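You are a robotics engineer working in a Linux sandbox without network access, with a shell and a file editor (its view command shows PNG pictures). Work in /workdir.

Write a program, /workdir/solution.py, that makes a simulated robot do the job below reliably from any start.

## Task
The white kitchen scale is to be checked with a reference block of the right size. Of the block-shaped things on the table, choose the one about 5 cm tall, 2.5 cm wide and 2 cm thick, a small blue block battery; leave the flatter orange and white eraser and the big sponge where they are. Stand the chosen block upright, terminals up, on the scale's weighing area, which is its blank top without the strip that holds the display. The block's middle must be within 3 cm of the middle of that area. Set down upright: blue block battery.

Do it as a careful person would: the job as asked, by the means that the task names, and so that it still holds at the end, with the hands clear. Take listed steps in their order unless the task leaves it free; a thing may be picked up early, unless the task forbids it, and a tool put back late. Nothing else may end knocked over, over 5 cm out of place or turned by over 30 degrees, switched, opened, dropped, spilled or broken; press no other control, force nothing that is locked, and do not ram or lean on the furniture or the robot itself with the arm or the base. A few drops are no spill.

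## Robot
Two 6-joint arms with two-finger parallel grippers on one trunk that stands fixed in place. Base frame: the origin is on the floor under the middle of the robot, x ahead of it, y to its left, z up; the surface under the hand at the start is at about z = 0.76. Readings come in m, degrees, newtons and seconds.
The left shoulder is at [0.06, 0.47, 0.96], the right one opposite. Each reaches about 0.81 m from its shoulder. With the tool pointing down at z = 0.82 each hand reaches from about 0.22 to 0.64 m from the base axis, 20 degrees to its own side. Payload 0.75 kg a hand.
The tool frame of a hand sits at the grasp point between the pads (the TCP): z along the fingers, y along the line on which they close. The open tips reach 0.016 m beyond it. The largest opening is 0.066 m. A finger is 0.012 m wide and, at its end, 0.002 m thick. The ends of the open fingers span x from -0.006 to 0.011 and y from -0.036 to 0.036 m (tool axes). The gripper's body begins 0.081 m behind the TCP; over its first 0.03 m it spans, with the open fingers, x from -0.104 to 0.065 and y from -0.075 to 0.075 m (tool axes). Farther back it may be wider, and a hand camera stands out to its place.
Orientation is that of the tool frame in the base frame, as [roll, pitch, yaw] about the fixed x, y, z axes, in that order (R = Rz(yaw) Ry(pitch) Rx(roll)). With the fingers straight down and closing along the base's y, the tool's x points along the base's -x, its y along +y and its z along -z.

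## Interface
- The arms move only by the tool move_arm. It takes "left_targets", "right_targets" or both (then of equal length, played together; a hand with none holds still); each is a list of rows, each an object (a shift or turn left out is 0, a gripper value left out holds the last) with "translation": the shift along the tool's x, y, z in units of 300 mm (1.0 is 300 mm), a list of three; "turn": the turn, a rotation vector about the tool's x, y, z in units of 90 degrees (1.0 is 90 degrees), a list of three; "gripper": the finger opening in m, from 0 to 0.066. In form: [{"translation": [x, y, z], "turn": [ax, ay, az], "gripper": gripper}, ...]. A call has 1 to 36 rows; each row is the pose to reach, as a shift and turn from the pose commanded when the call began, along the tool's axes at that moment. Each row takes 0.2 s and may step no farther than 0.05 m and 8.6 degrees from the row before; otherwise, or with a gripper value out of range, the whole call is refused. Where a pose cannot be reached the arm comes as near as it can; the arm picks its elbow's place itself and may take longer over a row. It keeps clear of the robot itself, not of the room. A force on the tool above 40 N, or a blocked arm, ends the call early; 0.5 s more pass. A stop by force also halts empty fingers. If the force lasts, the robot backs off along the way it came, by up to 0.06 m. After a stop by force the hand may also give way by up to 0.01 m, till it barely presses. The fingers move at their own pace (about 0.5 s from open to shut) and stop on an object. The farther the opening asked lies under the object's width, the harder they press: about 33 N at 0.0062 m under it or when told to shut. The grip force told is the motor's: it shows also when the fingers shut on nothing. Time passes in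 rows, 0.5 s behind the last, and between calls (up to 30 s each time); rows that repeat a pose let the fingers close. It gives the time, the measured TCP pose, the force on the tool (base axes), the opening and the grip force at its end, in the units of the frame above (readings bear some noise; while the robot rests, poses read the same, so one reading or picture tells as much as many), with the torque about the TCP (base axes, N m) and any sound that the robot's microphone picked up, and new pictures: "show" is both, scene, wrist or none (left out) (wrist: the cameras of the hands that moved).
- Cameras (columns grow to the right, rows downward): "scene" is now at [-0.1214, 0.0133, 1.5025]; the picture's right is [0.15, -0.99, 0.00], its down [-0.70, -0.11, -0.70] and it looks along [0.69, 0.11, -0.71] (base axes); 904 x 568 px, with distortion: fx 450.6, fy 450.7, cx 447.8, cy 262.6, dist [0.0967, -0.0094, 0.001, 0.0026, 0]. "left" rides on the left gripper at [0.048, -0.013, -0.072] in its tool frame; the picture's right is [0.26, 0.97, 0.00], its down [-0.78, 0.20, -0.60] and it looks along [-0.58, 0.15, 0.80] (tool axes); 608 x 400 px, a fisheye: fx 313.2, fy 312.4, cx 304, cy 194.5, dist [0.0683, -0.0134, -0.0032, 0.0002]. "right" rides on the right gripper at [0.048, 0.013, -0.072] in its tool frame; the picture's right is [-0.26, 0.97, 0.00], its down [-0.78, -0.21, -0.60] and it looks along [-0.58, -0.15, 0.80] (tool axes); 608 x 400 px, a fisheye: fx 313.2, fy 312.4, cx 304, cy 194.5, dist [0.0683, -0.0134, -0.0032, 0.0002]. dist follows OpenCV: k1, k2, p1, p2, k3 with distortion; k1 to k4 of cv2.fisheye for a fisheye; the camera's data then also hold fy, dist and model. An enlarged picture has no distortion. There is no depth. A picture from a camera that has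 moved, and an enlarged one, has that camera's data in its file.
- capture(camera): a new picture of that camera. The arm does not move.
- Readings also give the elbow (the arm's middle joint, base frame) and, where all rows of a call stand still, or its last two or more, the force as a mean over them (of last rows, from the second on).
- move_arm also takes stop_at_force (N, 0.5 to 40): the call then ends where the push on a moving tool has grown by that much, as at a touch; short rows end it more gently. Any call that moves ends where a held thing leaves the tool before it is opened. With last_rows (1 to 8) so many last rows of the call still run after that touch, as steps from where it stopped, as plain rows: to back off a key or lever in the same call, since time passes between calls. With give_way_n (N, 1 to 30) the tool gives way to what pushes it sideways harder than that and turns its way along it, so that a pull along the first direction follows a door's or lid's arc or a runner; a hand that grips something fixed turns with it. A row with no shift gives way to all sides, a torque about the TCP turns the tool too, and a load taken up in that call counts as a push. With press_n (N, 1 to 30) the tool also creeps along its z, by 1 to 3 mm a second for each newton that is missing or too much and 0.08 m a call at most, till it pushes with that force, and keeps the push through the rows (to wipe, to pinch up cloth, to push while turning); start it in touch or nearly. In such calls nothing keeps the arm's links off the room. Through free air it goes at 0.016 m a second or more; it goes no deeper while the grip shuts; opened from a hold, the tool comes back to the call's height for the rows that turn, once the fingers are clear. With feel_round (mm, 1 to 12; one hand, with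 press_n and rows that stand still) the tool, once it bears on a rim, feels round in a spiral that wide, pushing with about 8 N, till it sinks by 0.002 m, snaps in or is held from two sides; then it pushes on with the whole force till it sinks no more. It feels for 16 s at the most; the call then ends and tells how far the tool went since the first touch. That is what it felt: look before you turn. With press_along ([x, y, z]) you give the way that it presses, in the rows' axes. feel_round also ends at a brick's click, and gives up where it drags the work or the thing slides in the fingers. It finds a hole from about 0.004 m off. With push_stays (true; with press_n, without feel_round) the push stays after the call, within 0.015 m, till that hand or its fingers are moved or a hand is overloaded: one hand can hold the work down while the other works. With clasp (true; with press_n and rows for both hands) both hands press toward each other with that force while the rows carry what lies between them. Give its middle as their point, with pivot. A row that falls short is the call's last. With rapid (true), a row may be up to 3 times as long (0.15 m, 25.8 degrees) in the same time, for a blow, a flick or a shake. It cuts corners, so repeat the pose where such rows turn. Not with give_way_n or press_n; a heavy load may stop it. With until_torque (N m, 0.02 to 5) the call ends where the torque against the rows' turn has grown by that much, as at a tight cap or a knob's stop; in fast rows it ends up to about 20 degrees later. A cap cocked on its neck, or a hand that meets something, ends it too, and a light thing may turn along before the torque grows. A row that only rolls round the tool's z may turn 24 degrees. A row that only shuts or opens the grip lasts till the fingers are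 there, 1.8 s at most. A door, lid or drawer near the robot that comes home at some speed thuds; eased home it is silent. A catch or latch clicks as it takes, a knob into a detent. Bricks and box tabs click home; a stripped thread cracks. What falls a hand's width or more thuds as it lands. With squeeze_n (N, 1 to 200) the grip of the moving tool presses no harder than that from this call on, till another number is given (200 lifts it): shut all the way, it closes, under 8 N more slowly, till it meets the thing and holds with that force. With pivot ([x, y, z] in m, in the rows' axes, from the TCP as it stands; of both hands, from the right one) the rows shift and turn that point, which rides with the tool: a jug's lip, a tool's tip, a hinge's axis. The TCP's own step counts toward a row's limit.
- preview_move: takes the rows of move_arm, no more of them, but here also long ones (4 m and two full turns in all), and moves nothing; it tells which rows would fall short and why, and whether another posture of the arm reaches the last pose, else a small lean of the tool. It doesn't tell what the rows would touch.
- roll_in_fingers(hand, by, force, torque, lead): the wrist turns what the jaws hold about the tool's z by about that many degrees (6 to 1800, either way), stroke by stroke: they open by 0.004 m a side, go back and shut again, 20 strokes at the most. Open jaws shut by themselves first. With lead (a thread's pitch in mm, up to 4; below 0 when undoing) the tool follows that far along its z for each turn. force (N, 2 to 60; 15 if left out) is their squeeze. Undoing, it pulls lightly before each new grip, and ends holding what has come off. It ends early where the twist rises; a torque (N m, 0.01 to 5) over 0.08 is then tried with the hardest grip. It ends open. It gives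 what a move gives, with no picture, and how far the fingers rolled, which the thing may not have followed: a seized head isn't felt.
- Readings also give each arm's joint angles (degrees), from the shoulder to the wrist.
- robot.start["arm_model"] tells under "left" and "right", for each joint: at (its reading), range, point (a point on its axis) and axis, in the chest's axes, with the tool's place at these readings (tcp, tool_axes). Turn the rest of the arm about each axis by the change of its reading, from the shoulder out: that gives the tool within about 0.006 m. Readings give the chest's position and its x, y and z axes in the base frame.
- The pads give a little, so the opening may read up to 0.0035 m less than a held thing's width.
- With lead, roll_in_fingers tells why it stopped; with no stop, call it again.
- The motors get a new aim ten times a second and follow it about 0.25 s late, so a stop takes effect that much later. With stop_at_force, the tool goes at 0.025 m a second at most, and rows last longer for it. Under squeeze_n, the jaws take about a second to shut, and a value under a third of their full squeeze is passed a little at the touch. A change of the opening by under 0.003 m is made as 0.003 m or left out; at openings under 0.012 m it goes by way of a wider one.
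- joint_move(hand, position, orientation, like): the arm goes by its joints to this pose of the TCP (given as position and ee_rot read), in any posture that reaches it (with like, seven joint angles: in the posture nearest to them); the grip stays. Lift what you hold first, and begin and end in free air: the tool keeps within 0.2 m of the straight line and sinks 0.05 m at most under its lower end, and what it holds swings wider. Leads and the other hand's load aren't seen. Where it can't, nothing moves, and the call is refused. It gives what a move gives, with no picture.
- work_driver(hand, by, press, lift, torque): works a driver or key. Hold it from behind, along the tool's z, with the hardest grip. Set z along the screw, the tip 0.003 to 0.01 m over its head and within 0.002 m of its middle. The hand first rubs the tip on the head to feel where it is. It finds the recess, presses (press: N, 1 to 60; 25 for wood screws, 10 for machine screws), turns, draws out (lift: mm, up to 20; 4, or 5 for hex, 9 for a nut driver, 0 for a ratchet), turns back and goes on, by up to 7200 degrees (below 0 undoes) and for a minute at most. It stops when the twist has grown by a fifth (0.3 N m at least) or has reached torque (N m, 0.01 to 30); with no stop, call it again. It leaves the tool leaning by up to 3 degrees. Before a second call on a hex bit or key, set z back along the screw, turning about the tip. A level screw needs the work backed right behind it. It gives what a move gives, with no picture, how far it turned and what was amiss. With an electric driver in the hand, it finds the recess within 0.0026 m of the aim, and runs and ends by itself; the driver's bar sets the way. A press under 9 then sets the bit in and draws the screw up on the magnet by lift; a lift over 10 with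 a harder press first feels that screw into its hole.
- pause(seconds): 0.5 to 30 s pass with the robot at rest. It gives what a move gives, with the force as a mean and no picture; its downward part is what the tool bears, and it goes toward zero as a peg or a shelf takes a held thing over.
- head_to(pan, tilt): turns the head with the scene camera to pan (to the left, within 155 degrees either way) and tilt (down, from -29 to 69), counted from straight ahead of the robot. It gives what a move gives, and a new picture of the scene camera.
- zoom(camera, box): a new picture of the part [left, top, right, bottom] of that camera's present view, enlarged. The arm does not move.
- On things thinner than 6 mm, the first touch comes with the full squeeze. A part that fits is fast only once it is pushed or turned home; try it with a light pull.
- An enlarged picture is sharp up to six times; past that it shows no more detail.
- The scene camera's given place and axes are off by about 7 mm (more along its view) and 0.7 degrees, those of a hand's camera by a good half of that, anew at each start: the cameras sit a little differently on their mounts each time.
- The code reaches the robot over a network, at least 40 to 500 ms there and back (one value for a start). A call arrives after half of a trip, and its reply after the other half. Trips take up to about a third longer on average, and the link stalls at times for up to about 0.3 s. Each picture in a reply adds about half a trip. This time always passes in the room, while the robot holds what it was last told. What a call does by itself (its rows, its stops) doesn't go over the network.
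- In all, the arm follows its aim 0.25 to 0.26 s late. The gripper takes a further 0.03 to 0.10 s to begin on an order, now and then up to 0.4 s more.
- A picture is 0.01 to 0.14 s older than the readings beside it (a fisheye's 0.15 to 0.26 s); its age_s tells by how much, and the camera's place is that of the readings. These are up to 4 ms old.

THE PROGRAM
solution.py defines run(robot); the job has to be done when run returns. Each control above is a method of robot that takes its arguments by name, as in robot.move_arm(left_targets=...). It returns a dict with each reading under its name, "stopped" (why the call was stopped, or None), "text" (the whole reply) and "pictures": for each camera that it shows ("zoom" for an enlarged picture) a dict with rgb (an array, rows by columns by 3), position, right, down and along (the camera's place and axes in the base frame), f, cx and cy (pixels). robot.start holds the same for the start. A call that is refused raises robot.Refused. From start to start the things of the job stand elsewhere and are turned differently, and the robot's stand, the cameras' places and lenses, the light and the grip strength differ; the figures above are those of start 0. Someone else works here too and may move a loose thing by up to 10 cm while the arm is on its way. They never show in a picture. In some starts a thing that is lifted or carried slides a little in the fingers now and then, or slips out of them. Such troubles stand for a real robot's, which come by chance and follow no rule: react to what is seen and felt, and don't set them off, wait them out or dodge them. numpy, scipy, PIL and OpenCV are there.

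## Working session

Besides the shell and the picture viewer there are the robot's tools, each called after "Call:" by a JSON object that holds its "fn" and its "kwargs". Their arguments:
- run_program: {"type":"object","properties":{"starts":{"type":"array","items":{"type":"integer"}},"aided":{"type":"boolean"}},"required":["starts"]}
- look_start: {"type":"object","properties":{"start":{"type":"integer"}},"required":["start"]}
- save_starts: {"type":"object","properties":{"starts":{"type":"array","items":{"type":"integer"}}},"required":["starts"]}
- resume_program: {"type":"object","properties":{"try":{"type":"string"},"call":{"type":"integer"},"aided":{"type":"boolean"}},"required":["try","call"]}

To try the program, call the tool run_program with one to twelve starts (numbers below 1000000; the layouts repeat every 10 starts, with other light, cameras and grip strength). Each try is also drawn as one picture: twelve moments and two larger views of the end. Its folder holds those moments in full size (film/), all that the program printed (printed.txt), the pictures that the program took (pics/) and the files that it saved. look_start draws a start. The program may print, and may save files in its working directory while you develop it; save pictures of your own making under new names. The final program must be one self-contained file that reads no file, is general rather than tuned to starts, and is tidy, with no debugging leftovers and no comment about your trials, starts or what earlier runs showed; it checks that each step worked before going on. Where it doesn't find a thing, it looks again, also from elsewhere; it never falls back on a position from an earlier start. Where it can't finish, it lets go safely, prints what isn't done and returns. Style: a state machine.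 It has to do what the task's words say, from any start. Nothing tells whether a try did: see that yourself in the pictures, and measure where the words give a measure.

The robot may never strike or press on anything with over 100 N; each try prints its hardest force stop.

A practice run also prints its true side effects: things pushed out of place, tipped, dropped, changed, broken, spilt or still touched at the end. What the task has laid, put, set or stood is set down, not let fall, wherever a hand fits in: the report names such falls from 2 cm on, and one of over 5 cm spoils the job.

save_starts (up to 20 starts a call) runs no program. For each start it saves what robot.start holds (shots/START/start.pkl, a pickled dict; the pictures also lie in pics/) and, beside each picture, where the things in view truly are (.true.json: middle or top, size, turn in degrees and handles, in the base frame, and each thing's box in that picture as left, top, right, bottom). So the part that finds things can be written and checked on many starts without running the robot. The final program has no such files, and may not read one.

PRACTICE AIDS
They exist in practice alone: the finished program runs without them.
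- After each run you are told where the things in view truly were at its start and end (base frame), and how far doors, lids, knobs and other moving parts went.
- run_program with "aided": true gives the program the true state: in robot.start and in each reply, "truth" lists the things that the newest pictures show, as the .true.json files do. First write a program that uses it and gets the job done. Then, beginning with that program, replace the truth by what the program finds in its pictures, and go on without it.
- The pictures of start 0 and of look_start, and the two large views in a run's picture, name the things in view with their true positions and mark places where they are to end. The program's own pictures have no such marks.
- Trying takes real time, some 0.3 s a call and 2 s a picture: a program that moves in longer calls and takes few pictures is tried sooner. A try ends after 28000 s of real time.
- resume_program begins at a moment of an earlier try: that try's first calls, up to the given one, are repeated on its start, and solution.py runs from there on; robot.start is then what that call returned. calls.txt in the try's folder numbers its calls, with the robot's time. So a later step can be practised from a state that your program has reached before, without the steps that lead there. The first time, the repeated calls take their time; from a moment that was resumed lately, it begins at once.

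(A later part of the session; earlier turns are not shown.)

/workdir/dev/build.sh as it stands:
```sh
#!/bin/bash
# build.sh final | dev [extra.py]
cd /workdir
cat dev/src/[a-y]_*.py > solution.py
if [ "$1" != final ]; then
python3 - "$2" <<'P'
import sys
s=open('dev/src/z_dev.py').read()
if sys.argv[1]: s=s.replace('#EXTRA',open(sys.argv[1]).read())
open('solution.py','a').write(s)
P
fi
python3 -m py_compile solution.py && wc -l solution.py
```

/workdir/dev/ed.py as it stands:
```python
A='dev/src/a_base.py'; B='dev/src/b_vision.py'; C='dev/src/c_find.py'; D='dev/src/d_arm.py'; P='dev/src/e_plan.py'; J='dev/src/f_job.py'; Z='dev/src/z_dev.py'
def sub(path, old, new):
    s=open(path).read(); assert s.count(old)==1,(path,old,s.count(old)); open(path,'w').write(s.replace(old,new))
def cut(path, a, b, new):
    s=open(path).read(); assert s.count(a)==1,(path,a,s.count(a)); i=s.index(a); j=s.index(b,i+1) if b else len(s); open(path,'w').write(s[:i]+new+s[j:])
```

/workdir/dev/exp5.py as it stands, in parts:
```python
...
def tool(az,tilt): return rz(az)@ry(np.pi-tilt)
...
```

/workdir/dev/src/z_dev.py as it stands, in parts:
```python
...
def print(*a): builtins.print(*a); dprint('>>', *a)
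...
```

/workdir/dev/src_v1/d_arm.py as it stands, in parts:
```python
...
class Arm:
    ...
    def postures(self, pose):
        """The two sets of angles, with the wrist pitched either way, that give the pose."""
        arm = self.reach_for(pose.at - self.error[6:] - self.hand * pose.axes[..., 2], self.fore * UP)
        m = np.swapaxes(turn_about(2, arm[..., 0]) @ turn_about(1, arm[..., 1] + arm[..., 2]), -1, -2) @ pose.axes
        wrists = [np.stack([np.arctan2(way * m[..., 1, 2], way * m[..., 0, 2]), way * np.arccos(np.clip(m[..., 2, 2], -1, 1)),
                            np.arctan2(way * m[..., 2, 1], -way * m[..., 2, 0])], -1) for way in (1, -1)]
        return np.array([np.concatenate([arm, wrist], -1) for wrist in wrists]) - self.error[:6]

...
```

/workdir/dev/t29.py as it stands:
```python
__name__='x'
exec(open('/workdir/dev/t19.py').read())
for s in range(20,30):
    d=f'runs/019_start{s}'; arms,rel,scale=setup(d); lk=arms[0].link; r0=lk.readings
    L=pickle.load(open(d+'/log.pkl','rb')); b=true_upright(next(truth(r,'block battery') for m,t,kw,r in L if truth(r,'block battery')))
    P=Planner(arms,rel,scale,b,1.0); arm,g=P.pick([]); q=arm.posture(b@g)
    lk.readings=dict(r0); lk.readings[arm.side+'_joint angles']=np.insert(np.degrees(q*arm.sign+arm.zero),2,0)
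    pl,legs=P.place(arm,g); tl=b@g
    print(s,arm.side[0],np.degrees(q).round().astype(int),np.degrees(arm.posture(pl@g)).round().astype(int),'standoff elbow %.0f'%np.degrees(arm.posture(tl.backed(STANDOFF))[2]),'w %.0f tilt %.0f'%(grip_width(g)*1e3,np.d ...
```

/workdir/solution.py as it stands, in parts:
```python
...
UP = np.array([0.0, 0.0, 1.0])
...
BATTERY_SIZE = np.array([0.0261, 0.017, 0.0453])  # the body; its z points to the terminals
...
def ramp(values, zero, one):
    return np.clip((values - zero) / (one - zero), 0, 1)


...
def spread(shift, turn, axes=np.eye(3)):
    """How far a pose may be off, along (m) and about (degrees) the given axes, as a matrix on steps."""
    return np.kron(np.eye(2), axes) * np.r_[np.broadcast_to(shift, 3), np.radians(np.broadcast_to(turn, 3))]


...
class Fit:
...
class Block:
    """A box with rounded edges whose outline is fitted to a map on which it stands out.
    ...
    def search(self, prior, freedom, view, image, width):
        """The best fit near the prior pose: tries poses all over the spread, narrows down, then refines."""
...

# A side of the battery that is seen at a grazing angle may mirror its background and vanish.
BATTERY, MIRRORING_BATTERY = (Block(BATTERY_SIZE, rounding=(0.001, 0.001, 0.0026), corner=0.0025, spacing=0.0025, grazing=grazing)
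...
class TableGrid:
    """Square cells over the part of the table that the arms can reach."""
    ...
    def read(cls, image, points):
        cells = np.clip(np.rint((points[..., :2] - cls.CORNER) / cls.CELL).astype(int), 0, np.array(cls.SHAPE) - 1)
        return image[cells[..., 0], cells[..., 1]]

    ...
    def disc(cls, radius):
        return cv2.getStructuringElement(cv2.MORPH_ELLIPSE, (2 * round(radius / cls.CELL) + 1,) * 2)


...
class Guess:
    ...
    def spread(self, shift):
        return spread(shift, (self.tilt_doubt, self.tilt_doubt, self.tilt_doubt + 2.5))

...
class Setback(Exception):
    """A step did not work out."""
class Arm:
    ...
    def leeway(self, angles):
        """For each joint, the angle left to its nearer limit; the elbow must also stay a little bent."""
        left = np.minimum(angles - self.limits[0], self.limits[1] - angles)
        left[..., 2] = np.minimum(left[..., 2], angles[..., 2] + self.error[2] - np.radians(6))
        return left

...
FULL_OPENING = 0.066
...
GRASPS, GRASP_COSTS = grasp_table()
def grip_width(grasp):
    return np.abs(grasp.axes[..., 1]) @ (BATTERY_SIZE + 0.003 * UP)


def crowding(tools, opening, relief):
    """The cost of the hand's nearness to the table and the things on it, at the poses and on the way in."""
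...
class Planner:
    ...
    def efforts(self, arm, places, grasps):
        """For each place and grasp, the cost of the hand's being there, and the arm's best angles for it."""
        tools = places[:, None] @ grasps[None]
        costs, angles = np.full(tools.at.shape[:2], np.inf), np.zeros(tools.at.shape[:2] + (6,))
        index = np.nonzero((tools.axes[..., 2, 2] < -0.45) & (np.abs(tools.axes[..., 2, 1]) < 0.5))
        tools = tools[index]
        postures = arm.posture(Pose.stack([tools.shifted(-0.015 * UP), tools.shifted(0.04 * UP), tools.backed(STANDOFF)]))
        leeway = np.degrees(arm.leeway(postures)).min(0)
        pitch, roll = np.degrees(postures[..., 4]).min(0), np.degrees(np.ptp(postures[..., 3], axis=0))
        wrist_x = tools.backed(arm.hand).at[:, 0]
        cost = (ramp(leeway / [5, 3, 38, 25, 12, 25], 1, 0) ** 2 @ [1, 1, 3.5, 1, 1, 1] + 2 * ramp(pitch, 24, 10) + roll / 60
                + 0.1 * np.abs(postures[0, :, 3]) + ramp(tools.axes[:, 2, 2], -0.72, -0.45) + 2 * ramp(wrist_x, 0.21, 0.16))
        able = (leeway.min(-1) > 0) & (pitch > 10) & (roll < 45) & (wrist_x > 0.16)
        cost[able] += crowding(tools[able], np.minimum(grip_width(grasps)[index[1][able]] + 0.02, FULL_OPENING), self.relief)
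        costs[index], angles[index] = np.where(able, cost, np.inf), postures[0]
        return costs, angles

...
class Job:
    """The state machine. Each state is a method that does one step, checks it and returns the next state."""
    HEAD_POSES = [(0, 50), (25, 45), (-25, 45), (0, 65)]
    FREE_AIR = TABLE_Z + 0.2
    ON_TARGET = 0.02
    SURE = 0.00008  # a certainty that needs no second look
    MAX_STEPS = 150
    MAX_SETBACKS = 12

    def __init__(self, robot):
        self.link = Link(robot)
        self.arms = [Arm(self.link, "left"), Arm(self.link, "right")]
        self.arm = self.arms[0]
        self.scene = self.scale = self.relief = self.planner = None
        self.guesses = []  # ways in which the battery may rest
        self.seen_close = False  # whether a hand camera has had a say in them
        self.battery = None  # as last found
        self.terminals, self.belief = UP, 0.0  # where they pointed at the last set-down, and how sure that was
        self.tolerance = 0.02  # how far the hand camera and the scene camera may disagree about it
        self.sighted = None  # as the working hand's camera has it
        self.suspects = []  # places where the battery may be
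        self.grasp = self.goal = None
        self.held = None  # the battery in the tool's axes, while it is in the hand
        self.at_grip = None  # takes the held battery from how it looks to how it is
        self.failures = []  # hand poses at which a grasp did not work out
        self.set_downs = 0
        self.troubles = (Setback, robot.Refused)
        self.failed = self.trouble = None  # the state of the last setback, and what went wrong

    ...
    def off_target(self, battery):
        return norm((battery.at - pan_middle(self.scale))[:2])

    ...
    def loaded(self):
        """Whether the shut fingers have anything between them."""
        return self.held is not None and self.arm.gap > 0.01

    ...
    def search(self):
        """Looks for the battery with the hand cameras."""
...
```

```bash
cd /workdir; awk 'length>124{print NR": "$0}' solution.py; sed -n '/# States/,$p' solution.py
```

```text
237:         return Fit(pose, weights @ seen / weights.sum(), weights @ (strength * close) / max(weights @ seen, 1e-9), information)
252: BATTERY, MIRRORING_BATTERY = (Block(BATTERY_SIZE, rounding=(0.001, 0.001, 0.0026), corner=0.0025, spacing=0.0025, grazing=grazing)
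430:     blue = cv2.morphologyEx(cv2.morphologyEx(blue, cv2.MORPH_OPEN, TableGrid.disc(0.002)), cv2.MORPH_CLOSE, TableGrid.disc(0.008))
798:     for closing, way, angle, depth in product(range(3), (1, -1), np.radians(np.arange(0, 360, 7.5)), (0, 0.005, 0.01, 0.014)):
874:         cost = (ramp(leeway / [5, 3, 38, 25, 12, 25], 1, 0) ** 2 @ [1, 1, 3.5, 1, 1, 1] + 2 * ramp(pitch, 24, 10) + roll / 60
877:         cost[able] += crowding(tools[able], np.minimum(grip_width(grasps)[index[1][able]] + 0.02, FULL_OPENING), self.relief)
914:                 left = np.minimum(left, (self.efforts(arm, places, GRASPS[useful])[0] + ending[useful]).min(1, initial=np.inf))
944:                 options += [(total[k], arm, grasps[k], starts[k], places[costs[:, k].argmin()]) for k in np.argsort(total)[:30]]
1275:         fit = BATTERY.search(tool @ self.held, spread((0.002, 0.003, 0.002), (1.5, 3, 1.5), tool.axes), view, view.blue, 0.003)
1344:         print(f"Done: the battery stands {self.off_target(self.battery) * 1000:.0f} mm from the middle of the weighing area.")
    # States

    def survey(self):
        """Finds the scale, the other things and the battery with the scene camera."""
        for arm in self.arms:
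            self.park(arm)
        self.suspects = [] if self.battery is None else [self.battery.at]
        self.scale = self.battery = None
        for pan, tilt in self.HEAD_POSES:
            self.scene = View(self.link.call("head_to", pan=pan, tilt=tilt)["pictures"]["scene"])
            middle = self.enlarge(np.array([0.45, 0.0, TABLE_Z]), 0.3)
            for view in (middle, self.scene):
                if self.scale is None:
                    self.scale = find_scale(view)
                    if self.scale is None:
                        continue
                    self.relief = Relief(view, self.scale)
                if self.find_battery(view, lambda spot: self.enlarge(spot, 0.07)):
                    return self.judge
        if self.scale is None:
            raise Setback("the scale is not to be seen")
        return self.search

    def search(self):
        """Looks for the battery with the hand cameras."""
        sweep = [np.array([x, y, TABLE_Z]) for y in (0.15, -0.1, 0.35, -0.35) for x in (0.5, 0.33)]
        for point in self.suspects[:3] + sweep:
            arm = min(self.arms, key=lambda arm: norm(point - arm.shoulder))
            self.take_arm(arm)
            if not arm.calibrated:
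                self.calibrate()
            view = self.look_down(arm, point)
            if view is not None and self.find_battery(view, lambda spot: view):
                return self.judge
        raise Setback("the battery is not to be seen")

    def judge(self):
        """Tells whether the battery is surely where it should be."""
        self.battery = min(self.guesses).pose
        if self.in_place(self.battery) and (self.seen_close or certainty(self.guesses) > self.SURE):
            return self.finish
        self.new_planner()
        return self.plan

    def plan(self):
        """Chooses the arm and the grasp."""
        choice = self.planner.pick(self.failures)
        if choice is None:
            self.trouble = "no way was found to get the battery onto the scale"
            return self.give_up
        arm, self.grasp = choice
        self.take_arm(arm)
        return self.approach if arm.calibrated else self.calibrate

    def calibrate(self):
        """Learns the working arm's errors by a look at the scale."""
        arm = self.arm
        view = self.look_down(arm, self.scale.at)
        if self.check_scale():
            raise Setback("the scale has been moved")
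        if view is not None:
            fit = PLATE.search(self.scale, arm.doubt(self.scale, spread(0.003, 0.5)), view, view.white, 0.006)
            if fit.quality > 0.45:
                arm.learn(fit, self.scale, spread(0.002, 0.4))
        arm.calibrated = True
        return self.plan

    def approach(self):
        """Brings the open hand behind the battery and checks the battery and the grasp by the hand camera."""
        arm = self.arm
        self.failures.append(self.battery @ self.grasp)
        self.travel(arm, (self.battery @ self.grasp).backed(STANDOFF))
        guess, fit = self.identify()
        self.failures.pop()
        unchanged = alike_axes(guess.pose.axes, self.battery.axes) and norm(guess.pose.at - self.battery.at) < 0.004
        if self.in_place(guess.pose) or not unchanged:
            return self.judge
        from_hand = arm.pose.inverse() @ fit.pose @ guess.outline.inverse() @ self.battery
        arm.learn(fit, guess.outline, guess.spread((0.003, 0.003, 0.001)))
        self.sighted = arm.pose @ from_hand
        choice = self.planner.pick(self.failures, (arm, self.grasp))
        if choice is None or choice[0] is not arm:
            return self.plan
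        turn = norm(self.grasp.step_to(choice[1])[3:])
        self.grasp = choice[1]
        return self.line_up if turn < np.radians(16) else self.approach

    def line_up(self):
        """Steers the hand by its camera to just behind the battery."""
        arm = self.arm
        self.failures.append(self.battery @ self.grasp)
        for _ in range(3):
            arm.glide((self.sighted @ self.grasp).backed(0.048))
            self.sight_battery(spread(0.003, (0.7, 0.7, 2)))
            if norm(arm.pose.at - (self.sighted @ self.grasp).backed(0.048).at) < 0.004:
                return self.close_in
        raise Setback("the hand does not come into line with the battery")

    def close_in(self):
        """Steers the open fingers to either side of the battery."""
        arm = self.arm
        arm.set_fingers(widest_opening(self.battery @ self.grasp, grip_width(self.grasp), self.relief))
        for _ in range(3):
            arm.glide(self.sighted @ self.grasp)
            self.sight_battery(spread(0.002, (0.5, 0.5, 1.5)))
            off = np.abs((arm.pose.inverse() @ self.sighted @ self.grasp).at)
            if off.max() < 0.003:
                break
        if off.max() > 0.008:
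            raise Setback("the battery is not between the fingers")
        return self.grip

    def grip(self):
        """Shuts the fingers, and notes how the battery sits in them."""
        arm = self.arm
        arm.set_fingers(0.0)
        view, tool = arm.look(), arm.pose
        self.held = squared_up(tool.inverse() @ self.sighted)
        if not self.gripping():
            raise Setback("the fingers have not shut on the battery")
        fit = BATTERY.search(tool @ self.held, spread((0.002, 0.003, 0.002), (1.5, 3, 1.5), tool.axes), view, view.blue, 0.003)
        looks = tool.inverse() @ fit.pose if fit.quality > 0.5 else self.held
        self.held = Pose(looks.at, self.held.axes)
        self.at_grip = looks.inverse() @ self.held
        self.goal = None
        self.failures.pop()
        return self.carry

    def carry(self):
        """Lifts the battery until it is clear, then takes it to just above the place where it is to be set down."""
        arm, before = self.arm, self.held
        choice = self.planner.place(arm, before.inverse(), self.goal)
        if choice is None:
            self.failures.append(arm.pose)
            return self.put_back
        self.goal, (up, across) = choice
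        lifted = arm.pose_at(up[-1])
        too_low = lifted.at[2] - arm.pose.at[2] > 0.005
        arm.follow(arm.line(arm.pose, lifted.shifted(0.002 * UP)) if too_low else np.r_[up, across])
        self.sight_held()
        slide = before.step_to(self.held)
        if self.check_scale() or too_low or norm(slide[:3]) > 0.006 or norm(slide[3:]) > np.radians(6):
            return self.carry
        return self.set_down

    def set_down(self):
        """Lowers the battery till it touches, and lets go if it then rests as it should."""
        for _ in range(3):
            self.arm.touch_down(self.goal @ self.held.inverse())
            self.sight_held()
            if angle_between((self.arm.pose @ self.held).axes[2], self.goal.axes[2]) < 7:
                break
            self.arm.glide(self.arm.pose.shifted(0.012 * UP))
        else:
            return self.put_back
        self.let_go()
        self.battery = self.goal
        self.terminals, self.belief = self.goal.axes[:, 2], min(certainty(self.guesses), self.SURE)
        self.set_downs += 1
        return self.withdraw

    def put_back(self):
        """Sets the battery down right under the hand."""
        battery = self.arm.pose @ self.held
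        drop = self.relief.room(battery.place(BATTERY_CORNERS), self.relief.heights).min()
        self.arm.touch_down(self.arm.pose.shifted(-drop * UP))
        self.let_go()
        self.battery = battery
        return self.withdraw

    def withdraw(self):
        """Draws the empty hand back along its fingers, clear of the battery."""
        if self.arm.pose.at[2] < TABLE_Z + 0.1:
            self.arm.draw_back(0.055)
        return self.survey

    def recover(self):
        """After a setback: goes on with the battery if it is still in the hand, else starts afresh."""
        if self.failed == self.grip and self.arm.gap > 0.01:
            self.let_go()
        if self.loaded():
            return self.carry if self.gripping() else self.put_back
        self.held = None
        return self.survey if self.failed == self.withdraw else self.withdraw

    def finish(self):
        """Takes the hands away."""
        for arm in self.arms:
            self.park(arm)
        print(f"Done: the battery stands {self.off_target(self.battery) * 1000:.0f} mm from the middle of the weighing area.")
        return None

    def give_up(self):
        """Says what is not done, sets down what is held and takes the hands away."""
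        print("Not done: the battery has not been stood on the scale's weighing area;", self.trouble)
        for step in (self.put_back, self.put_back, self.let_go):
            with suppress(*self.troubles):
                if self.loaded():
                    step()
        with suppress(*self.troubles):
            self.withdraw()
        for arm in self.arms:
            with suppress(*self.troubles):
                self.park(arm)
        return None


def run(robot):
    Job(robot).run()
```

```bash
cd /workdir; cat > /tmp/e.py <<'P'
exec(open('dev/ed.py').read())
sub(B, "        return Fit(pose, weights @ seen / weights.sum(), weights @ (strength * close) / max(weights @ seen, 1e-9), information)\n",
 "        matched = weights @ (strength * close) / max(weights @ seen, 1e-9)\n        return Fit(pose, weights @ seen / weights.sum(), matched, information)\n")
cut(B, "# A side of the battery that is seen", "PLATE = ", '''BATTERY_SHAPE = dict(size=BATTERY_SIZE, rounding=(0.001, 0.001, 0.0026), corner=0.0025, spacing=0.0025)
BATTERY = Block(**BATTERY_SHAPE)
MIRRORING_BATTERY = Block(**BATTERY_SHAPE, grazing=0.3)  # a side seen at a grazing angle may mirror its background
''')
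sub(C, "    blue = cv2.morphologyEx(cv2.morphologyEx(blue, cv2.MORPH_OPEN, TableGrid.disc(0.002)), cv2.MORPH_CLOSE, TableGrid.disc(0.008))\n",
 "    blue = cv2.morphologyEx(blue, cv2.MORPH_OPEN, TableGrid.disc(0.002))\n    blue = cv2.morphologyEx(blue, cv2.MORPH_CLOSE, TableGrid.disc(0.008))\n")
sub(P, "    for closing, way, angle, depth in product(range(3), (1, -1), np.radians(np.arange(0, 360, 7.5)), (0, 0.005, 0.01, 0.014)):\n",
 "    angles = np.radians(np.arange(0, 360, 7.5))\n    for closing, way, angle, depth in product(range(3), (1, -1), angles, (0, 0.005, 0.01, 0.014)):\n")
cut(P, "        cost = (ramp(leeway", "        costs[index], angles", '''        near_limits = ramp(leeway / [5, 3, 38, 25, 12, 25], 1, 0) ** 2 @ [1, 1, 3.5, 1, 1, 1]
        cost = (near_limits + 2 * ramp(pitch, 24, 10) + roll / 60 + 0.1 * np.abs(postures[0, :, 3])
                + ramp(tools.axes[:, 2, 2], -0.72, -0.45) + 2 * ramp(wrist_x, 0.21, 0.16))
        able = (leeway.min(-1) > 0) & (pitch > 10) & (roll < 45) & (wrist_x > 0.16)
        openings = np.minimum(grip_width(grasps)[index[1][able]] + 0.02, FULL_OPENING)
        cost[able] += crowding(tools[able], openings, self.relief)
''')
sub(P, "                left = np.minimum(left, (self.efforts(arm, places, GRASPS[useful])[0] + ending[useful]).min(1, initial=np.inf))\n",
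 "                onward = self.efforts(arm, places, GRASPS[useful])[0] + ending[useful]\n                left = np.minimum(left, onward.min(1, initial=np.inf))\n")
sub(P, "places[costs[:, k].argmin()]) for k in np.argsort(total)[:30]]", "places[costs[:, k].argmin()])\n                            for k in np.argsort(total)[:30]]")
sub(J, "        fit = BATTERY.search(tool @ self.held, spread((0.002, 0.003, 0.002), (1.5, 3, 1.5), tool.axes), view, view.blue, 0.003)\n",
 "        freedom = spread((0.002, 0.003, 0.002), (1.5, 3, 1.5), tool.axes)\n        fit = BATTERY.search(tool @ self.held, freedom, view, view.blue, 0.003)\n")
sub(J, '''        print(f"Done: the battery stands {self.off_target(self.battery) * 1000:.0f} mm from the middle of the weighing area.")
''', '''        off = self.off_target(self.battery)
        print(f"Done: the battery stands upright, {off * 1000:.0f} mm from the middle of the weighing area.")
''')
sub(J, '''            self.trouble = "no way was found to get the battery onto the scale"
            return self.give_up
''', '''            raise Setback("no way was found to get the battery onto the scale")
''')
sub(J, '''        self.terminals, self.belief = UP, 0.0  # where they pointed at the last set-down, and how sure that was
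        self.tolerance = 0.02  # how far the hand camera and the scene camera may disagree about it
        self.sighted = None  # as the working hand's camera has it
''', '''        self.sighted = None  # as the working hand's camera has it
        self.tolerance = 0.02  # how far the hand camera and the scene camera may disagree about its place
        self.terminals, self.belief = UP, 0.0  # where the terminals pointed at the last set-down, and how surely
''')
sub(J, "        self.troubles = (Setback, robot.Refused)\n", "        self.troubles = (Setback, robot.Refused, np.linalg.LinAlgError)\n")
sub(J, '''        for step in (self.put_back, self.put_back, self.let_go):
            with suppress(*self.troubles):
                if self.loaded():
                    step()
''', '''        for release in (self.put_back, self.put_back, self.let_go):
            if self.loaded():
                with suppress(*self.troubles):
                    release()
''')
sub(J, "    ON_TARGET = 0.02\n", "    ON_TARGET = 0.02  # leaves room for errors of sight within the 3 cm that are allowed\n")
P
python3 /tmp/e.py && dev/build.sh final && awk 'length>124{print NR": "$0}' solution.py; python3 dev/t29.py | head -3; cp solution.py dev/final_a.py
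```

```text
1371 solution.py
20 r [62 71 36 -4 50  9] [49 52 71  1 35 -2] standoff elbow 48 w 26 tilt 23 [0. 0. 3.] cost 0.2 0.0 crowd 0.0 final
21 l [-49  62  56  21  84  40] [-59  68  42  20  46 140] standoff elbow 43 w 17 tilt 30 [0. 0. 3.] cost 0.1 0.1 crowd 0.0 final
22 l [ -52   59   68   59   50 -106] [-59  76  29  13  30 -18] standoff elbow 73 w 17 tilt 45 [ 0.  0. 10.] cost 0.2 0.8 crowd 0.0 final
```

Call:
{"fn": "run_program", "kwargs": {"starts": [200,211,222,233,244,255,266,277,288,299]}}

```text
start 200: the program ran to its end; ended at 59 s after 48 calls; force stops 0; side effects: none; picture: runs/024_start200/film.png
truly, at the start (base frame, m): block battery middle [0.379, 0.098, 0.784], turned -36.0 degrees; kitchen scale pan top [0.438, -0.05, 0.778], turned -90.0 degrees; kitchen scale tare button middle [0.334, -0.105, 0.779], slid to -0.0 (shut 0.0, open 0.002); kitchen scale middle [0.42, -0.05, 0.769], turned -90.0 degrees; pencil eraser middle [0.37, 0.23, 0.766], turned -90.0 degrees; sponge middle [0.43, 0.35, 0.776]; light bulb card middle [0.59, -0.165, 0.762], turned -57.0 degrees; teddy card middle [0.588, 0.261, 0.762], turned -92.0 degrees; battery card middle [0.589, 0.292, 0.762], turned -91.0 degrees; banana peel card middle [0.595, -0.025, 0.762], turned -59.0 degrees; cracked cup card middle [0.625, -0.095, 0.762], turned -89.0 degrees; tomato card middle [0.622, 0.258, 0.762], turned -105.0 degrees; apple core card middle [0.6, -0.3, 0.762], turned -82.0 degrees; bottle card middle [0.635, -0.235, 0.762], turned -119.0 degrees; toothbrush card middle [0.685, -0.155, 0.762], turned -99.0 degrees
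truly, at the end (base frame, m): block battery middle [0.43, -0.049, 0.802], turned 1.0 degrees; kitchen scale pan top [0.438, -0.05, 0.778], turned -90.0 degrees; sponge middle [0.43, 0.35, 0.776]; pencil eraser middle [0.37, 0.23, 0.766], turned -90.0 degrees; battery card middle [0.589, 0.292, 0.762], turned -91.0 degrees; kitchen scale tare button middle [0.334, -0.105, 0.779], slid to -0.0 (shut 0.0, open 0.002); apple core card middle [0.6, -0.3, 0.762], turned -82.0 degrees; teddy card middle [0.588, 0.261, 0.762], turned -92.0 degrees; tomato card middle [0.622, 0.258, 0.762], turned -105.0 degrees; fish bone card middle [0.671, -0.426, 0.763], turned -83.0 degrees; plaster card middle [0.671, -0.475, 0.763], turned -89.0 degrees; bottle card middle [0.635, -0.235, 0.762], turned -119.0 degrees
truly, parts that move: kitchen scale tare button slides from 0 (shut) to 2 (open) mm: -0 at the start, -0 to -0 on the way, -0 at the end
Done: the battery stands upright, 9 mm from the middle of the weighing area.

start 211: the program ran to its end; ended at 85 s after 52 calls; force stops 0; side effects: none; picture: runs/024_start211/film.png
truly, at the start (base frame, m): block battery middle [0.42, 0.166, 0.784], turned 85.0 degrees; kitchen scale pan top [0.438, -0.05, 0.778], turned -90.0 degrees; pencil eraser middle [0.37, 0.23, 0.766], turned -90.0 degrees; sponge middle [0.43, 0.35, 0.776]; kitchen scale tare button middle [0.334, -0.105, 0.779], slid to -0.0 (shut 0.0, open 0.002); teddy card middle [0.588, 0.261, 0.762], turned -92.0 degrees; kitchen scale middle [0.42, -0.05, 0.769], turned -90.0 degrees; battery card middle [0.589, 0.292, 0.762], turned -91.0 degrees; tomato card middle [0.622, 0.258, 0.762], turned -105.0 degrees; banana peel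 card middle [0.595, -0.025, 0.762], turned -59.0 degrees; cigarette end card middle [0.725, 0.23, 0.762], turned -121.0 degrees; cracked cup card middle [0.625, -0.095, 0.762], turned -89.0 degrees; light bulb card middle [0.59, -0.165, 0.762], turned -57.0 degrees
truly, at the end (base frame, m): block battery middle [0.427, -0.052, 0.802], turned -21.0 degrees; kitchen scale pan top [0.438, -0.05, 0.778], turned -90.0 degrees; sponge middle [0.43, 0.35, 0.776]; pencil eraser middle [0.37, 0.23, 0.766], turned -90.0 degrees; kitchen scale tare button middle [0.334, -0.105, 0.779], slid to -0.0 (shut 0.0, open 0.002); battery card middle [0.589, 0.292, 0.762], turned -91.0 degrees; apple core card middle [0.6, -0.3, 0.762], turned -82.0 degrees; teddy card middle [0.588, 0.261, 0.762], turned -92.0 degrees; tomato card middle [0.622, 0.258, 0.762], turned -105.0 degrees; fish bone card middle [0.671, -0.426, 0.763], turned -83.0 degrees; plaster card middle [0.671, -0.475, 0.763], turned -89.0 degrees
truly, parts that move: kitchen scale tare button slides from 0 (shut) to 2 (open) mm: -0 at the start, -0 to -0 on the way, -0 at the end
Done: the battery stands upright, 11 mm from the middle of the weighing area.

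start 222: the program ran to its end; ended at 122 s after 98 calls; force stops 0; side effects: none; picture: runs/024_start222/film.png
truly, at the start (base frame, m): block battery middle [0.507, 0.115, 0.784], turned -164.0 degrees; kitchen scale pan top [0.438, -0.15, 0.778], turned -90.0 degrees; pencil eraser middle [0.37, 0.13, 0.766], turned -90.0 degrees; sponge middle [0.43, 0.25, 0.776]; kitchen scale tare button middle [0.334, -0.205, 0.779], slid to -0.0 (shut 0.0, open 0.002); kitchen scale middle [0.42, -0.15, 0.769], turned -90.0 degrees; teddy card middle [0.588, 0.161, 0.762], turned -92.0 degrees; battery card middle [0.589, 0.192, 0.762], turned -91.0 degrees; tomato card middle [0.622, 0.158, 0.762], turned -105.0 degrees; banana peel card middle [0.595, -0.125, 0.762], turned -59.0 degrees
truly, at the end (base frame, m): block battery middle [0.43, -0.144, 0.802], turned 130.0 degrees; kitchen scale pan top [0.438, -0.15, 0.778], turned -90.0 degrees; sponge middle [0.43, 0.25, 0.776]; kitchen scale tare button middle [0.334, -0.205, 0.779], slid to -0.0 (shut 0.0, open 0.002); kitchen scale middle [0.42, -0.15, 0.769], turned -90.0 degrees; apple core card middle [0.6, -0.4, 0.762], turned -82.0 degrees; pencil eraser middle [0.37, 0.13, 0.766], turned -90.0 degrees; light bulb card middle [0.59, -0.265, 0.762], turned -57.0 degrees; bottle card middle [0.635, -0.335, 0.762], turned -119.0 degrees; battery card middle [0.589, 0.192, 0.762], turned -91.0 degrees
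truly, parts that move: kitchen scale tare button slides from 0 (shut) to 2 (open) mm: -0 at the start, -0 to -0 on the way, -0 at the end
Done: the battery stands upright, 11 mm from the middle of the weighing area.

start 233: the program ran to its end; ended at 63 s after 48 calls; force stops 0; side effects: none; picture: runs/024_start233/film.png
truly, at the start (base frame, m): block battery middle [0.37, 0.125, 0.784], turned 50.0 degrees; kitchen scale pan top [0.438, -0.05, 0.778], turned -90.0 degrees; pencil eraser middle [0.37, 0.23, 0.766], turned -90.0 degrees; kitchen scale tare button middle [0.334, -0.105, 0.779], slid to -0.0 (shut 0.0, open 0.002); sponge middle [0.43, 0.35, 0.776]; kitchen scale middle [0.42, -0.05, 0.769], turned -90.0 degrees; teddy card middle [0.588, 0.261, 0.762], turned -92.0 degrees; battery card middle [0.589, 0.292, 0.762], turned -91.0 degrees; tomato card middle [0.622, 0.258, 0.762], turned -105.0 degrees; banana peel card middle [0.595, -0.025, 0.762], turned -59.0 degrees; light bulb card middle [0.59, -0.165, 0.762], turned -57.0 degrees
truly, at the end (base frame, m): block battery middle [0.434, -0.052, 0.802], turned -19.0 degrees; kitchen scale pan top [0.438, -0.05, 0.778], turned -90.0 degrees; sponge middle [0.43, 0.35, 0.776]; pencil eraser middle [0.37, 0.23, 0.766], turned -90.0 degrees; battery card middle [0.589, 0.292, 0.762], turned -91.0 degrees; kitchen scale tare button middle [0.334, -0.105, 0.779], slid to -0.0 (shut 0.0, open 0.002); apple core card middle [0.6, -0.3, 0.762], turned -82.0 degrees; teddy card middle [0.588, 0.261, 0.762], turned -92.0 degrees; tomato card middle [0.622, 0.258, 0.762], turned -105.0 degrees; fish bone card middle [0.671, -0.426, 0.763], turned -83.0 degrees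; plaster card middle [0.671, -0.475, 0.763], turned -89.0 degrees
truly, parts that move: kitchen scale tare button slides from 0 (shut) to 2 (open) mm: -0 at the start, -0 to -0 on the way, -0 at the end
Done: the battery stands upright, 5 mm from the middle of the weighing area.

start 244: the program ran to its end; ended at 81 s after 50 calls; force stops 0; side effects: none; picture: runs/024_start244/film.png
truly, at the start (base frame, m): block battery middle [0.365, 0.121, 0.784], turned -11.0 degrees; kitchen scale pan top [0.488, -0.05, 0.778], turned -90.0 degrees; kitchen scale tare button middle [0.384, -0.105, 0.779], slid to -0.0 (shut 0.0, open 0.002); kitchen scale middle [0.47, -0.05, 0.769], turned -90.0 degrees; pencil eraser middle [0.42, 0.23, 0.766], turned -90.0 degrees; sponge middle [0.48, 0.35, 0.776]; light bulb card middle [0.64, -0.165, 0.762], turned -57.0 degrees; banana peel card middle [0.645, -0.025, 0.762], turned -59.0 degrees; cracked cup card middle [0.675, -0.095, 0.762], turned -89.0 degrees; bottle card middle [0.685, -0.235, 0.762], turned -119.0 degrees; apple core card middle [0.65, -0.3, 0.762], turned -82.0 degrees
truly, at the end (base frame, m): block battery middle [0.488, -0.05, 0.802], turned 120.0 degrees; kitchen scale pan top [0.488, -0.05, 0.778], turned -90.0 degrees; sponge middle [0.48, 0.35, 0.776]; pencil eraser middle [0.42, 0.23, 0.766], turned -90.0 degrees; kitchen scale tare button middle [0.384, -0.105, 0.779], slid to -0.0 (shut 0.0, open 0.002); battery card middle [0.639, 0.292, 0.762], turned -91.0 degrees; apple core card middle [0.65, -0.3, 0.762], turned -82.0 degrees; teddy card middle [0.638, 0.261, 0.762], turned -92.0 degrees
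truly, parts that move: kitchen scale tare button slides from 0 (shut) to 2 (open) mm: -0 at the start, -0 to -0 on the way, -0 at the end
Done: the battery stands upright, 1 mm from the middle of the weighing area.

start 255: the program ran to its end; ended at 84 s after 50 calls; force stops 0; side effects: none; picture: runs/024_start255/film.png
truly, at the start (base frame, m): block battery middle [0.421, 0.17, 0.784], turned -112.0 degrees; kitchen scale pan top [0.438, -0.15, 0.778], turned -90.0 degrees; sponge middle [0.43, 0.25, 0.776]; pencil eraser middle [0.37, 0.13, 0.766], turned -90.0 degrees; kitchen scale tare button middle [0.334, -0.205, 0.779], slid to -0.0 (shut 0.0, open 0.002); battery card middle [0.589, 0.192, 0.762], turned -91.0 degrees; teddy card middle [0.588, 0.161, 0.762], turned -92.0 degrees; tomato card middle [0.622, 0.158, 0.762], turned -105.0 degrees; kitchen scale middle [0.42, -0.15, 0.769], turned -90.0 degrees; cigarette end card middle [0.725, 0.13, 0.762], turned -121.0 degrees
truly, at the end (base frame, m): block battery middle [0.445, -0.155, 0.802], turned 130.0 degrees; kitchen scale pan top [0.438, -0.15, 0.778], turned -90.0 degrees; sponge middle [0.43, 0.25, 0.776]; kitchen scale tare button middle [0.334, -0.205, 0.779], slid to -0.0 (shut 0.0, open 0.002); kitchen scale middle [0.42, -0.15, 0.769], turned -90.0 degrees; apple core card middle [0.6, -0.4, 0.762], turned -82.0 degrees; pencil eraser middle [0.37, 0.13, 0.766], turned -90.0 degrees; light bulb card middle [0.59, -0.265, 0.762], turned -57.0 degrees; bottle card middle [0.635, -0.335, 0.762], turned -119.0 degrees; battery card middle [0.589, 0.192, 0.762], turned -91.0 degrees
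truly, parts that move: kitchen scale tare button slides from 0 (shut) to 2 (open) mm: -0 at the start, -0 to -0 on the way, -0 at the end
Done: the battery stands upright, 9 mm from the middle of the weighing area.

start 266: the program ran to its end; ended at 55 s after 46 calls; force stops 0; side effects: none; picture: runs/024_start266/film.png
truly, at the start (base frame, m): block battery middle [0.46, 0.092, 0.784], turned 137.0 degrees; kitchen scale pan top [0.438, -0.15, 0.778], turned -90.0 degrees; kitchen scale middle [0.42, -0.15, 0.769], turned -90.0 degrees; kitchen scale tare button middle [0.334, -0.205, 0.779], slid to -0.0 (shut 0.0, open 0.002); pencil eraser middle [0.37, 0.13, 0.766], turned -90.0 degrees; sponge middle [0.43, 0.25, 0.776]; banana peel card middle [0.595, -0.125, 0.762], turned -59.0 degrees; teddy card middle [0.588, 0.161, 0.762], turned -92.0 degrees; battery card middle [0.589, 0.192, 0.762], turned -91.0 degrees; light bulb card middle [0.59, -0.265, 0.762], turned -57.0 degrees; cracked cup card middle [0.625, -0.195, 0.762], turned -89.0 degrees; tomato card middle [0.622, 0.158, 0.762], turned -105.0 degrees; bottle card middle [0.635, -0.335, 0.762], turned -119.0 degrees; toothbrush card middle [0.685, -0.255, 0.762], turned -99.0 degrees; apple core card middle [0.6, -0.4, 0.762], turned -82.0 degrees; cigarette end card middle [0.725, 0.13, 0.762], turned -121.0 degrees
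truly, at the end (base frame, m): block battery middle [0.434, -0.158, 0.802], turned 31.0 degrees; kitchen scale pan top [0.438, -0.15, 0.778], turned -90.0 degrees; sponge middle [0.43, 0.25, 0.776]; kitchen scale tare button middle [0.334, -0.205, 0.779], slid to -0.0 (shut 0.0, open 0.002); kitchen scale middle [0.42, -0.15, 0.769], turned -90.0 degrees; apple core card middle [0.6, -0.4, 0.762], turned -82.0 degrees; pencil eraser middle [0.37, 0.13, 0.766], turned -90.0 degrees; light bulb card middle [0.59, -0.265, 0.762], turned -57.0 degrees; bottle card middle [0.635, -0.335, 0.762], turned -119.0 degrees; battery card middle [0.589, 0.192, 0.762], turned -91.0 degrees
truly, parts that move: kitchen scale tare button slides from 0 (shut) to 2 (open) mm: -0 at the start, -0 to -0 on the way, -0 at the end
Done: the battery stands upright, 9 mm from the middle of the weighing area.

start 277: the program ran to its end; ended at 66 s after 48 calls; force stops 0; side effects: none; picture: runs/024_start277/film.png
truly, at the start (base frame, m): block battery middle [0.506, 0.204, 0.784], turned -19.0 degrees; kitchen scale pan top [0.438, -0.1, 0.778], turned -90.0 degrees; pencil eraser middle [0.37, 0.18, 0.766], turned -90.0 degrees; sponge middle [0.43, 0.3, 0.776]; kitchen scale tare button middle [0.334, -0.155, 0.779], slid to -0.0 (shut 0.0, open 0.002); teddy card middle [0.588, 0.211, 0.762], turned -92.0 degrees; battery card middle [0.589, 0.242, 0.762], turned -91.0 degrees; kitchen scale middle [0.42, -0.1, 0.769], turned -90.0 degrees; tomato card middle [0.622, 0.208, 0.762], turned -105.0 degrees; banana peel card middle [0.595, -0.075, 0.762], turned -59.0 degrees; cigarette end card middle [0.725, 0.18, 0.762], turned -121.0 degrees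; light bulb card middle [0.59, -0.215, 0.762], turned -57.0 degrees
truly, at the end (base frame, m): block battery middle [0.439, -0.101, 0.802], turned 29.0 degrees; kitchen scale pan top [0.438, -0.1, 0.778], turned -90.0 degrees; sponge middle [0.43, 0.3, 0.776]; pencil eraser middle [0.37, 0.18, 0.766], turned -90.0 degrees; kitchen scale tare button middle [0.334, -0.155, 0.779], slid to -0.0 (shut 0.0, open 0.002); apple core card middle [0.6, -0.35, 0.762], turned -82.0 degrees; battery card middle [0.589, 0.242, 0.762], turned -91.0 degrees; kitchen scale middle [0.42, -0.1, 0.769], turned -90.0 degrees; light bulb card middle [0.59, -0.215, 0.762], turned -57.0 degrees; teddy card middle [0.588, 0.211, 0.762], turned -92.0 degrees; bottle card middle [0.635, -0.285, 0.762], turned -119.0 degrees; fish bone card middle [0.671, -0.477, 0.763], turned -83.0 degrees
truly, parts that move: kitchen scale tare button slides from 0 (shut) to 2 (open) mm: -0 at the start, -0 to -0 on the way, -0 at the end
Done: the battery stands upright, 1 mm from the middle of the weighing area.

start 288: the program ran to its end; ended at 69 s after 49 calls; force stops 0; side effects: none; picture: runs/024_start288/film.png
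truly, at the start (base frame, m): block battery middle [0.494, 0.203, 0.784], turned 155.0 degrees; kitchen scale pan top [0.438, -0.05, 0.778], turned -90.0 degrees; kitchen scale tare button middle [0.334, -0.105, 0.779], slid to -0.0 (shut 0.0, open 0.002); kitchen scale middle [0.42, -0.05, 0.769], turned -90.0 degrees; pencil eraser middle [0.37, 0.23, 0.766], turned -90.0 degrees; sponge middle [0.43, 0.35, 0.776]; teddy card middle [0.588, 0.261, 0.762], turned -92.0 degrees; battery card middle [0.589, 0.292, 0.762], turned -91.0 degrees; light bulb card middle [0.59, -0.165, 0.762], turned -57.0 degrees; banana peel card middle [0.595, -0.025, 0.762], turned -59.0 degrees; cracked cup card middle [0.625, -0.095, 0.762], turned -89.0 degrees; tomato card middle [0.622, 0.258, 0.762], turned -105.0 degrees; bottle card middle [0.635, -0.235, 0.762], turned -119.0 degrees; apple core card middle [0.6, -0.3, 0.762], turned -82.0 degrees; toothbrush card middle [0.685, -0.155, 0.762], turned -99.0 degrees; cigarette end card middle [0.725, 0.23, 0.762], turned -121.0 degrees
truly, at the end (base frame, m): block battery middle [0.44, -0.055, 0.802], turned 130.0 degrees; kitchen scale pan top [0.438, -0.05, 0.778], turned -90.0 degrees; sponge middle [0.43, 0.35, 0.776]; pencil eraser middle [0.37, 0.23, 0.766], turned -90.0 degrees; kitchen scale tare button middle [0.334, -0.105, 0.779], slid to -0.0 (shut 0.0, open 0.002); battery card middle [0.589, 0.292, 0.762], turned -91.0 degrees; apple core card middle [0.6, -0.3, 0.762], turned -82.0 degrees; teddy card middle [0.588, 0.261, 0.762], turned -92.0 degrees; tomato card middle [0.622, 0.258, 0.762], turned -105.0 degrees; fish bone card middle [0.671, -0.427, 0.763], turned -83.0 degrees; plaster card middle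 [0.671, -0.476, 0.763], turned -89.0 degrees; bottle card middle [0.635, -0.235, 0.762], turned -119.0 degrees
truly, parts that move: kitchen scale tare button slides from 0 (shut) to 2 (open) mm: -0 at the start, -0 to -0 on the way, -0 at the end
Done: the battery stands upright, 5 mm from the middle of the weighing area.

start 299: the program ran to its end; ended at 73 s after 47 calls; force stops 0; side effects: none; picture: runs/024_start299/film.png
truly, at the start (base frame, m): block battery middle [0.507, 0.188, 0.784], turned 101.0 degrees; kitchen scale pan top [0.438, -0.15, 0.778], turned -90.0 degrees; kitchen scale tare button middle [0.334, -0.205, 0.779], slid to -0.0 (shut 0.0, open 0.002); kitchen scale middle [0.42, -0.15, 0.769], turned -90.0 degrees; pencil eraser middle [0.37, 0.13, 0.766], turned -90.0 degrees; banana peel card middle [0.595, -0.125, 0.762], turned -59.0 degrees; light bulb card middle [0.59, -0.265, 0.762], turned -57.0 degrees; cracked cup card middle [0.625, -0.195, 0.762], turned -89.0 degrees; score card middle [0.65, 0.65, 0.76], its own corners [[0.608, 0.711, 0.76], [0.617, 0.584, 0.76], [0.692, 0.589, 0.76], [0.684, 0.716, 0.76]], 100% lying open; ink pad middle [0.664, 0.81, 0.766], turned -90.0 degrees; bottle card middle [0.635, -0.335, 0.762], turned -119.0 degrees
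truly, at the end (base frame, m): block battery middle [0.439, -0.148, 0.802], turned 110.0 degrees; kitchen scale pan top [0.438, -0.15, 0.778], turned -90.0 degrees; sponge middle [0.43, 0.25, 0.776]; kitchen scale tare button middle [0.334, -0.205, 0.779], slid to -0.0 (shut 0.0, open 0.002); kitchen scale middle [0.42, -0.15, 0.769], turned -90.0 degrees; apple core card middle [0.6, -0.4, 0.762], turned -82.0 degrees; pencil eraser middle [0.37, 0.13, 0.766], turned -90.0 degrees; light bulb card middle [0.59, -0.265, 0.762], turned -57.0 degrees; bottle card middle [0.635, -0.335, 0.762], turned -119.0 degrees; battery card middle [0.589, 0.192, 0.762], turned -91.0 degrees
truly, parts that move: kitchen scale tare button slides from 0 (shut) to 2 (open) mm: -0 at the start, -0 to -0 on the way, -0 at the end
Done: the battery stands upright, 2 mm from the middle of the weighing area.
```

```bash
cd /workdir; ls runs | grep '^024'; ls runs/024_start222 runs/024_start222/pics | head -80; cat runs/024_start222/printed.txt; cut -c1-200 runs/024_start222/calls.txt; cmp solution.py dev/final_a.py && echo same
```

```text
024_start200
024_start211
024_start222
024_start233
024_start244
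024_start255
024_start266
024_start277
024_start288
024_start299
runs/024_start222:
calls.txt
film
film.png
pics
printed.txt
solution.py

runs/024_start222/pics:
000_left.json
000_left.png
000_right.json
000_right.png
000_scene.json
000_scene.png
003_scene.json
003_scene.png
004_zoom.json
004_zoom.png
005_zoom.json
005_zoom.png
009_left.json
009_left.png
010_zoom.json
010_zoom.png
014_left.json
014_left.png
017_left.json
017_left.png
022_left.json
022_left.png
024_left.json
024_left.png
027_left.json
027_left.png
028_zoom.json
028_zoom.png
031_left.json
031_left.png
032_zoom.json
032_zoom.png
036_left.json
036_left.png
037_zoom.json
037_zoom.png
048_left.json
048_left.png
057_scene.json
057_scene.png
058_zoom.json
058_zoom.png
059_zoom.json
059_zoom.png
063_right.json
063_right.png
064_zoom.json
064_zoom.png
068_right.json
068_right.png
071_right.json
071_right.png
076_right.json
076_right.png
078_right.json
078_right.png
081_right.json
081_right.png
082_zoom.json
082_zoom.png
087_right.json
087_right.png
088_zoom.json
088_zoom.png
104_right.json
104_right.png
112_scene.json
112_scene.png
113_zoom.json
113_zoom.png
114_zoom.json
Done: the battery stands upright, 11 mm from the middle of the weighing area.
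1 1.7 s joint_move
2 3.5 s joint_move
3 4.7 s head_to
4 5.0 s zoom
5 6.8 s zoom
6 8.4 s preview_move
7 13.0 s move_arm
8 13.1 s capture
9 13.3 s zoom
10 15.0 s preview_move
11 20.9 s move_arm
12 20.9 s capture
13 22.3 s preview_move
14 23.7 s move_arm
15 23.8 s capture
16 25.6 s move_arm
17 25.7 s preview_move
18 27.5 s move_arm
19 27.6 s capture
20 29.5 s move_arm
21 29.7 s capture
22 30.2 s preview_move
23 31.9 s move_arm
24 32.0 s capture
25 33.0 s zoom
26 34.9 s move_arm
27 35.0 s capture
28 36.2 s zoom
29 37.1 s preview_move
30 41.9 s move_arm
31 42.0 s capture
32 43.4 s zoom
33 45.2 s move_arm
34 46.0 s move_arm
35 46.8 s move_arm
36 47.6 s move_arm
37 48.6 s move_arm
38 49.5 s move_arm
39 50.3 s move_arm
40 51.1 s move_arm
41 51.9 s move_arm
42 52.0 s capture
43 54.1 s move_arm
44 54.3 s preview_move
45 56.3 s move_arm
46 56.4 s preview_move
47 62.9 s move_arm
48 63.8 s joint_move
49 64.9 s head_to
50 65.1 s zoom
51 66.7 s zoom
52 68.3 s preview_move
53 71.2 s move_arm
54 71.3 s capture
55 71.5 s zoom
56 73.0 s preview_move
57 79.3 s move_arm
58 79.4 s capture
59 80.3 s preview_move
60 81.7 s move_arm
61 81.8 s capture
62 83.3 s move_arm
63 83.4 s preview_move
64 85.0 s move_arm
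65 85.1 s capture
66 86.9 s move_arm
67 87.0 s capture
68 87.6 s preview_move
69 89.2 s move_arm
70 89.3 s capture
71 90.2 s zoom
72 91.2 s preview_move
73 96.6 s move_arm
74 96.7 s capture
75 97.4 s zoom
76 98.3 s preview_move
77 99.5 s move_arm
78 100.4 s move_arm
79 101.3 s move_arm
80 102.1 s move_arm
81 102.9 s move_arm
82 103.7 s move_arm
83 104.5 s move_arm
84 105.4 s move_arm
85 106.2 s move_arm
86 107.0 s move_arm
87 107.8 s move_arm
88 108.7 s move_arm
89 108.8 s capture
90 111.0 s move_arm
91 111.1 s preview_move
92 113.1 s move_arm
93 113.3 s preview_move
94 117.7 s move_arm
95 118.5 s joint_move
96 119.7 s head_to
97 120.0 s zoom
98 121.7 s zoom
same
```

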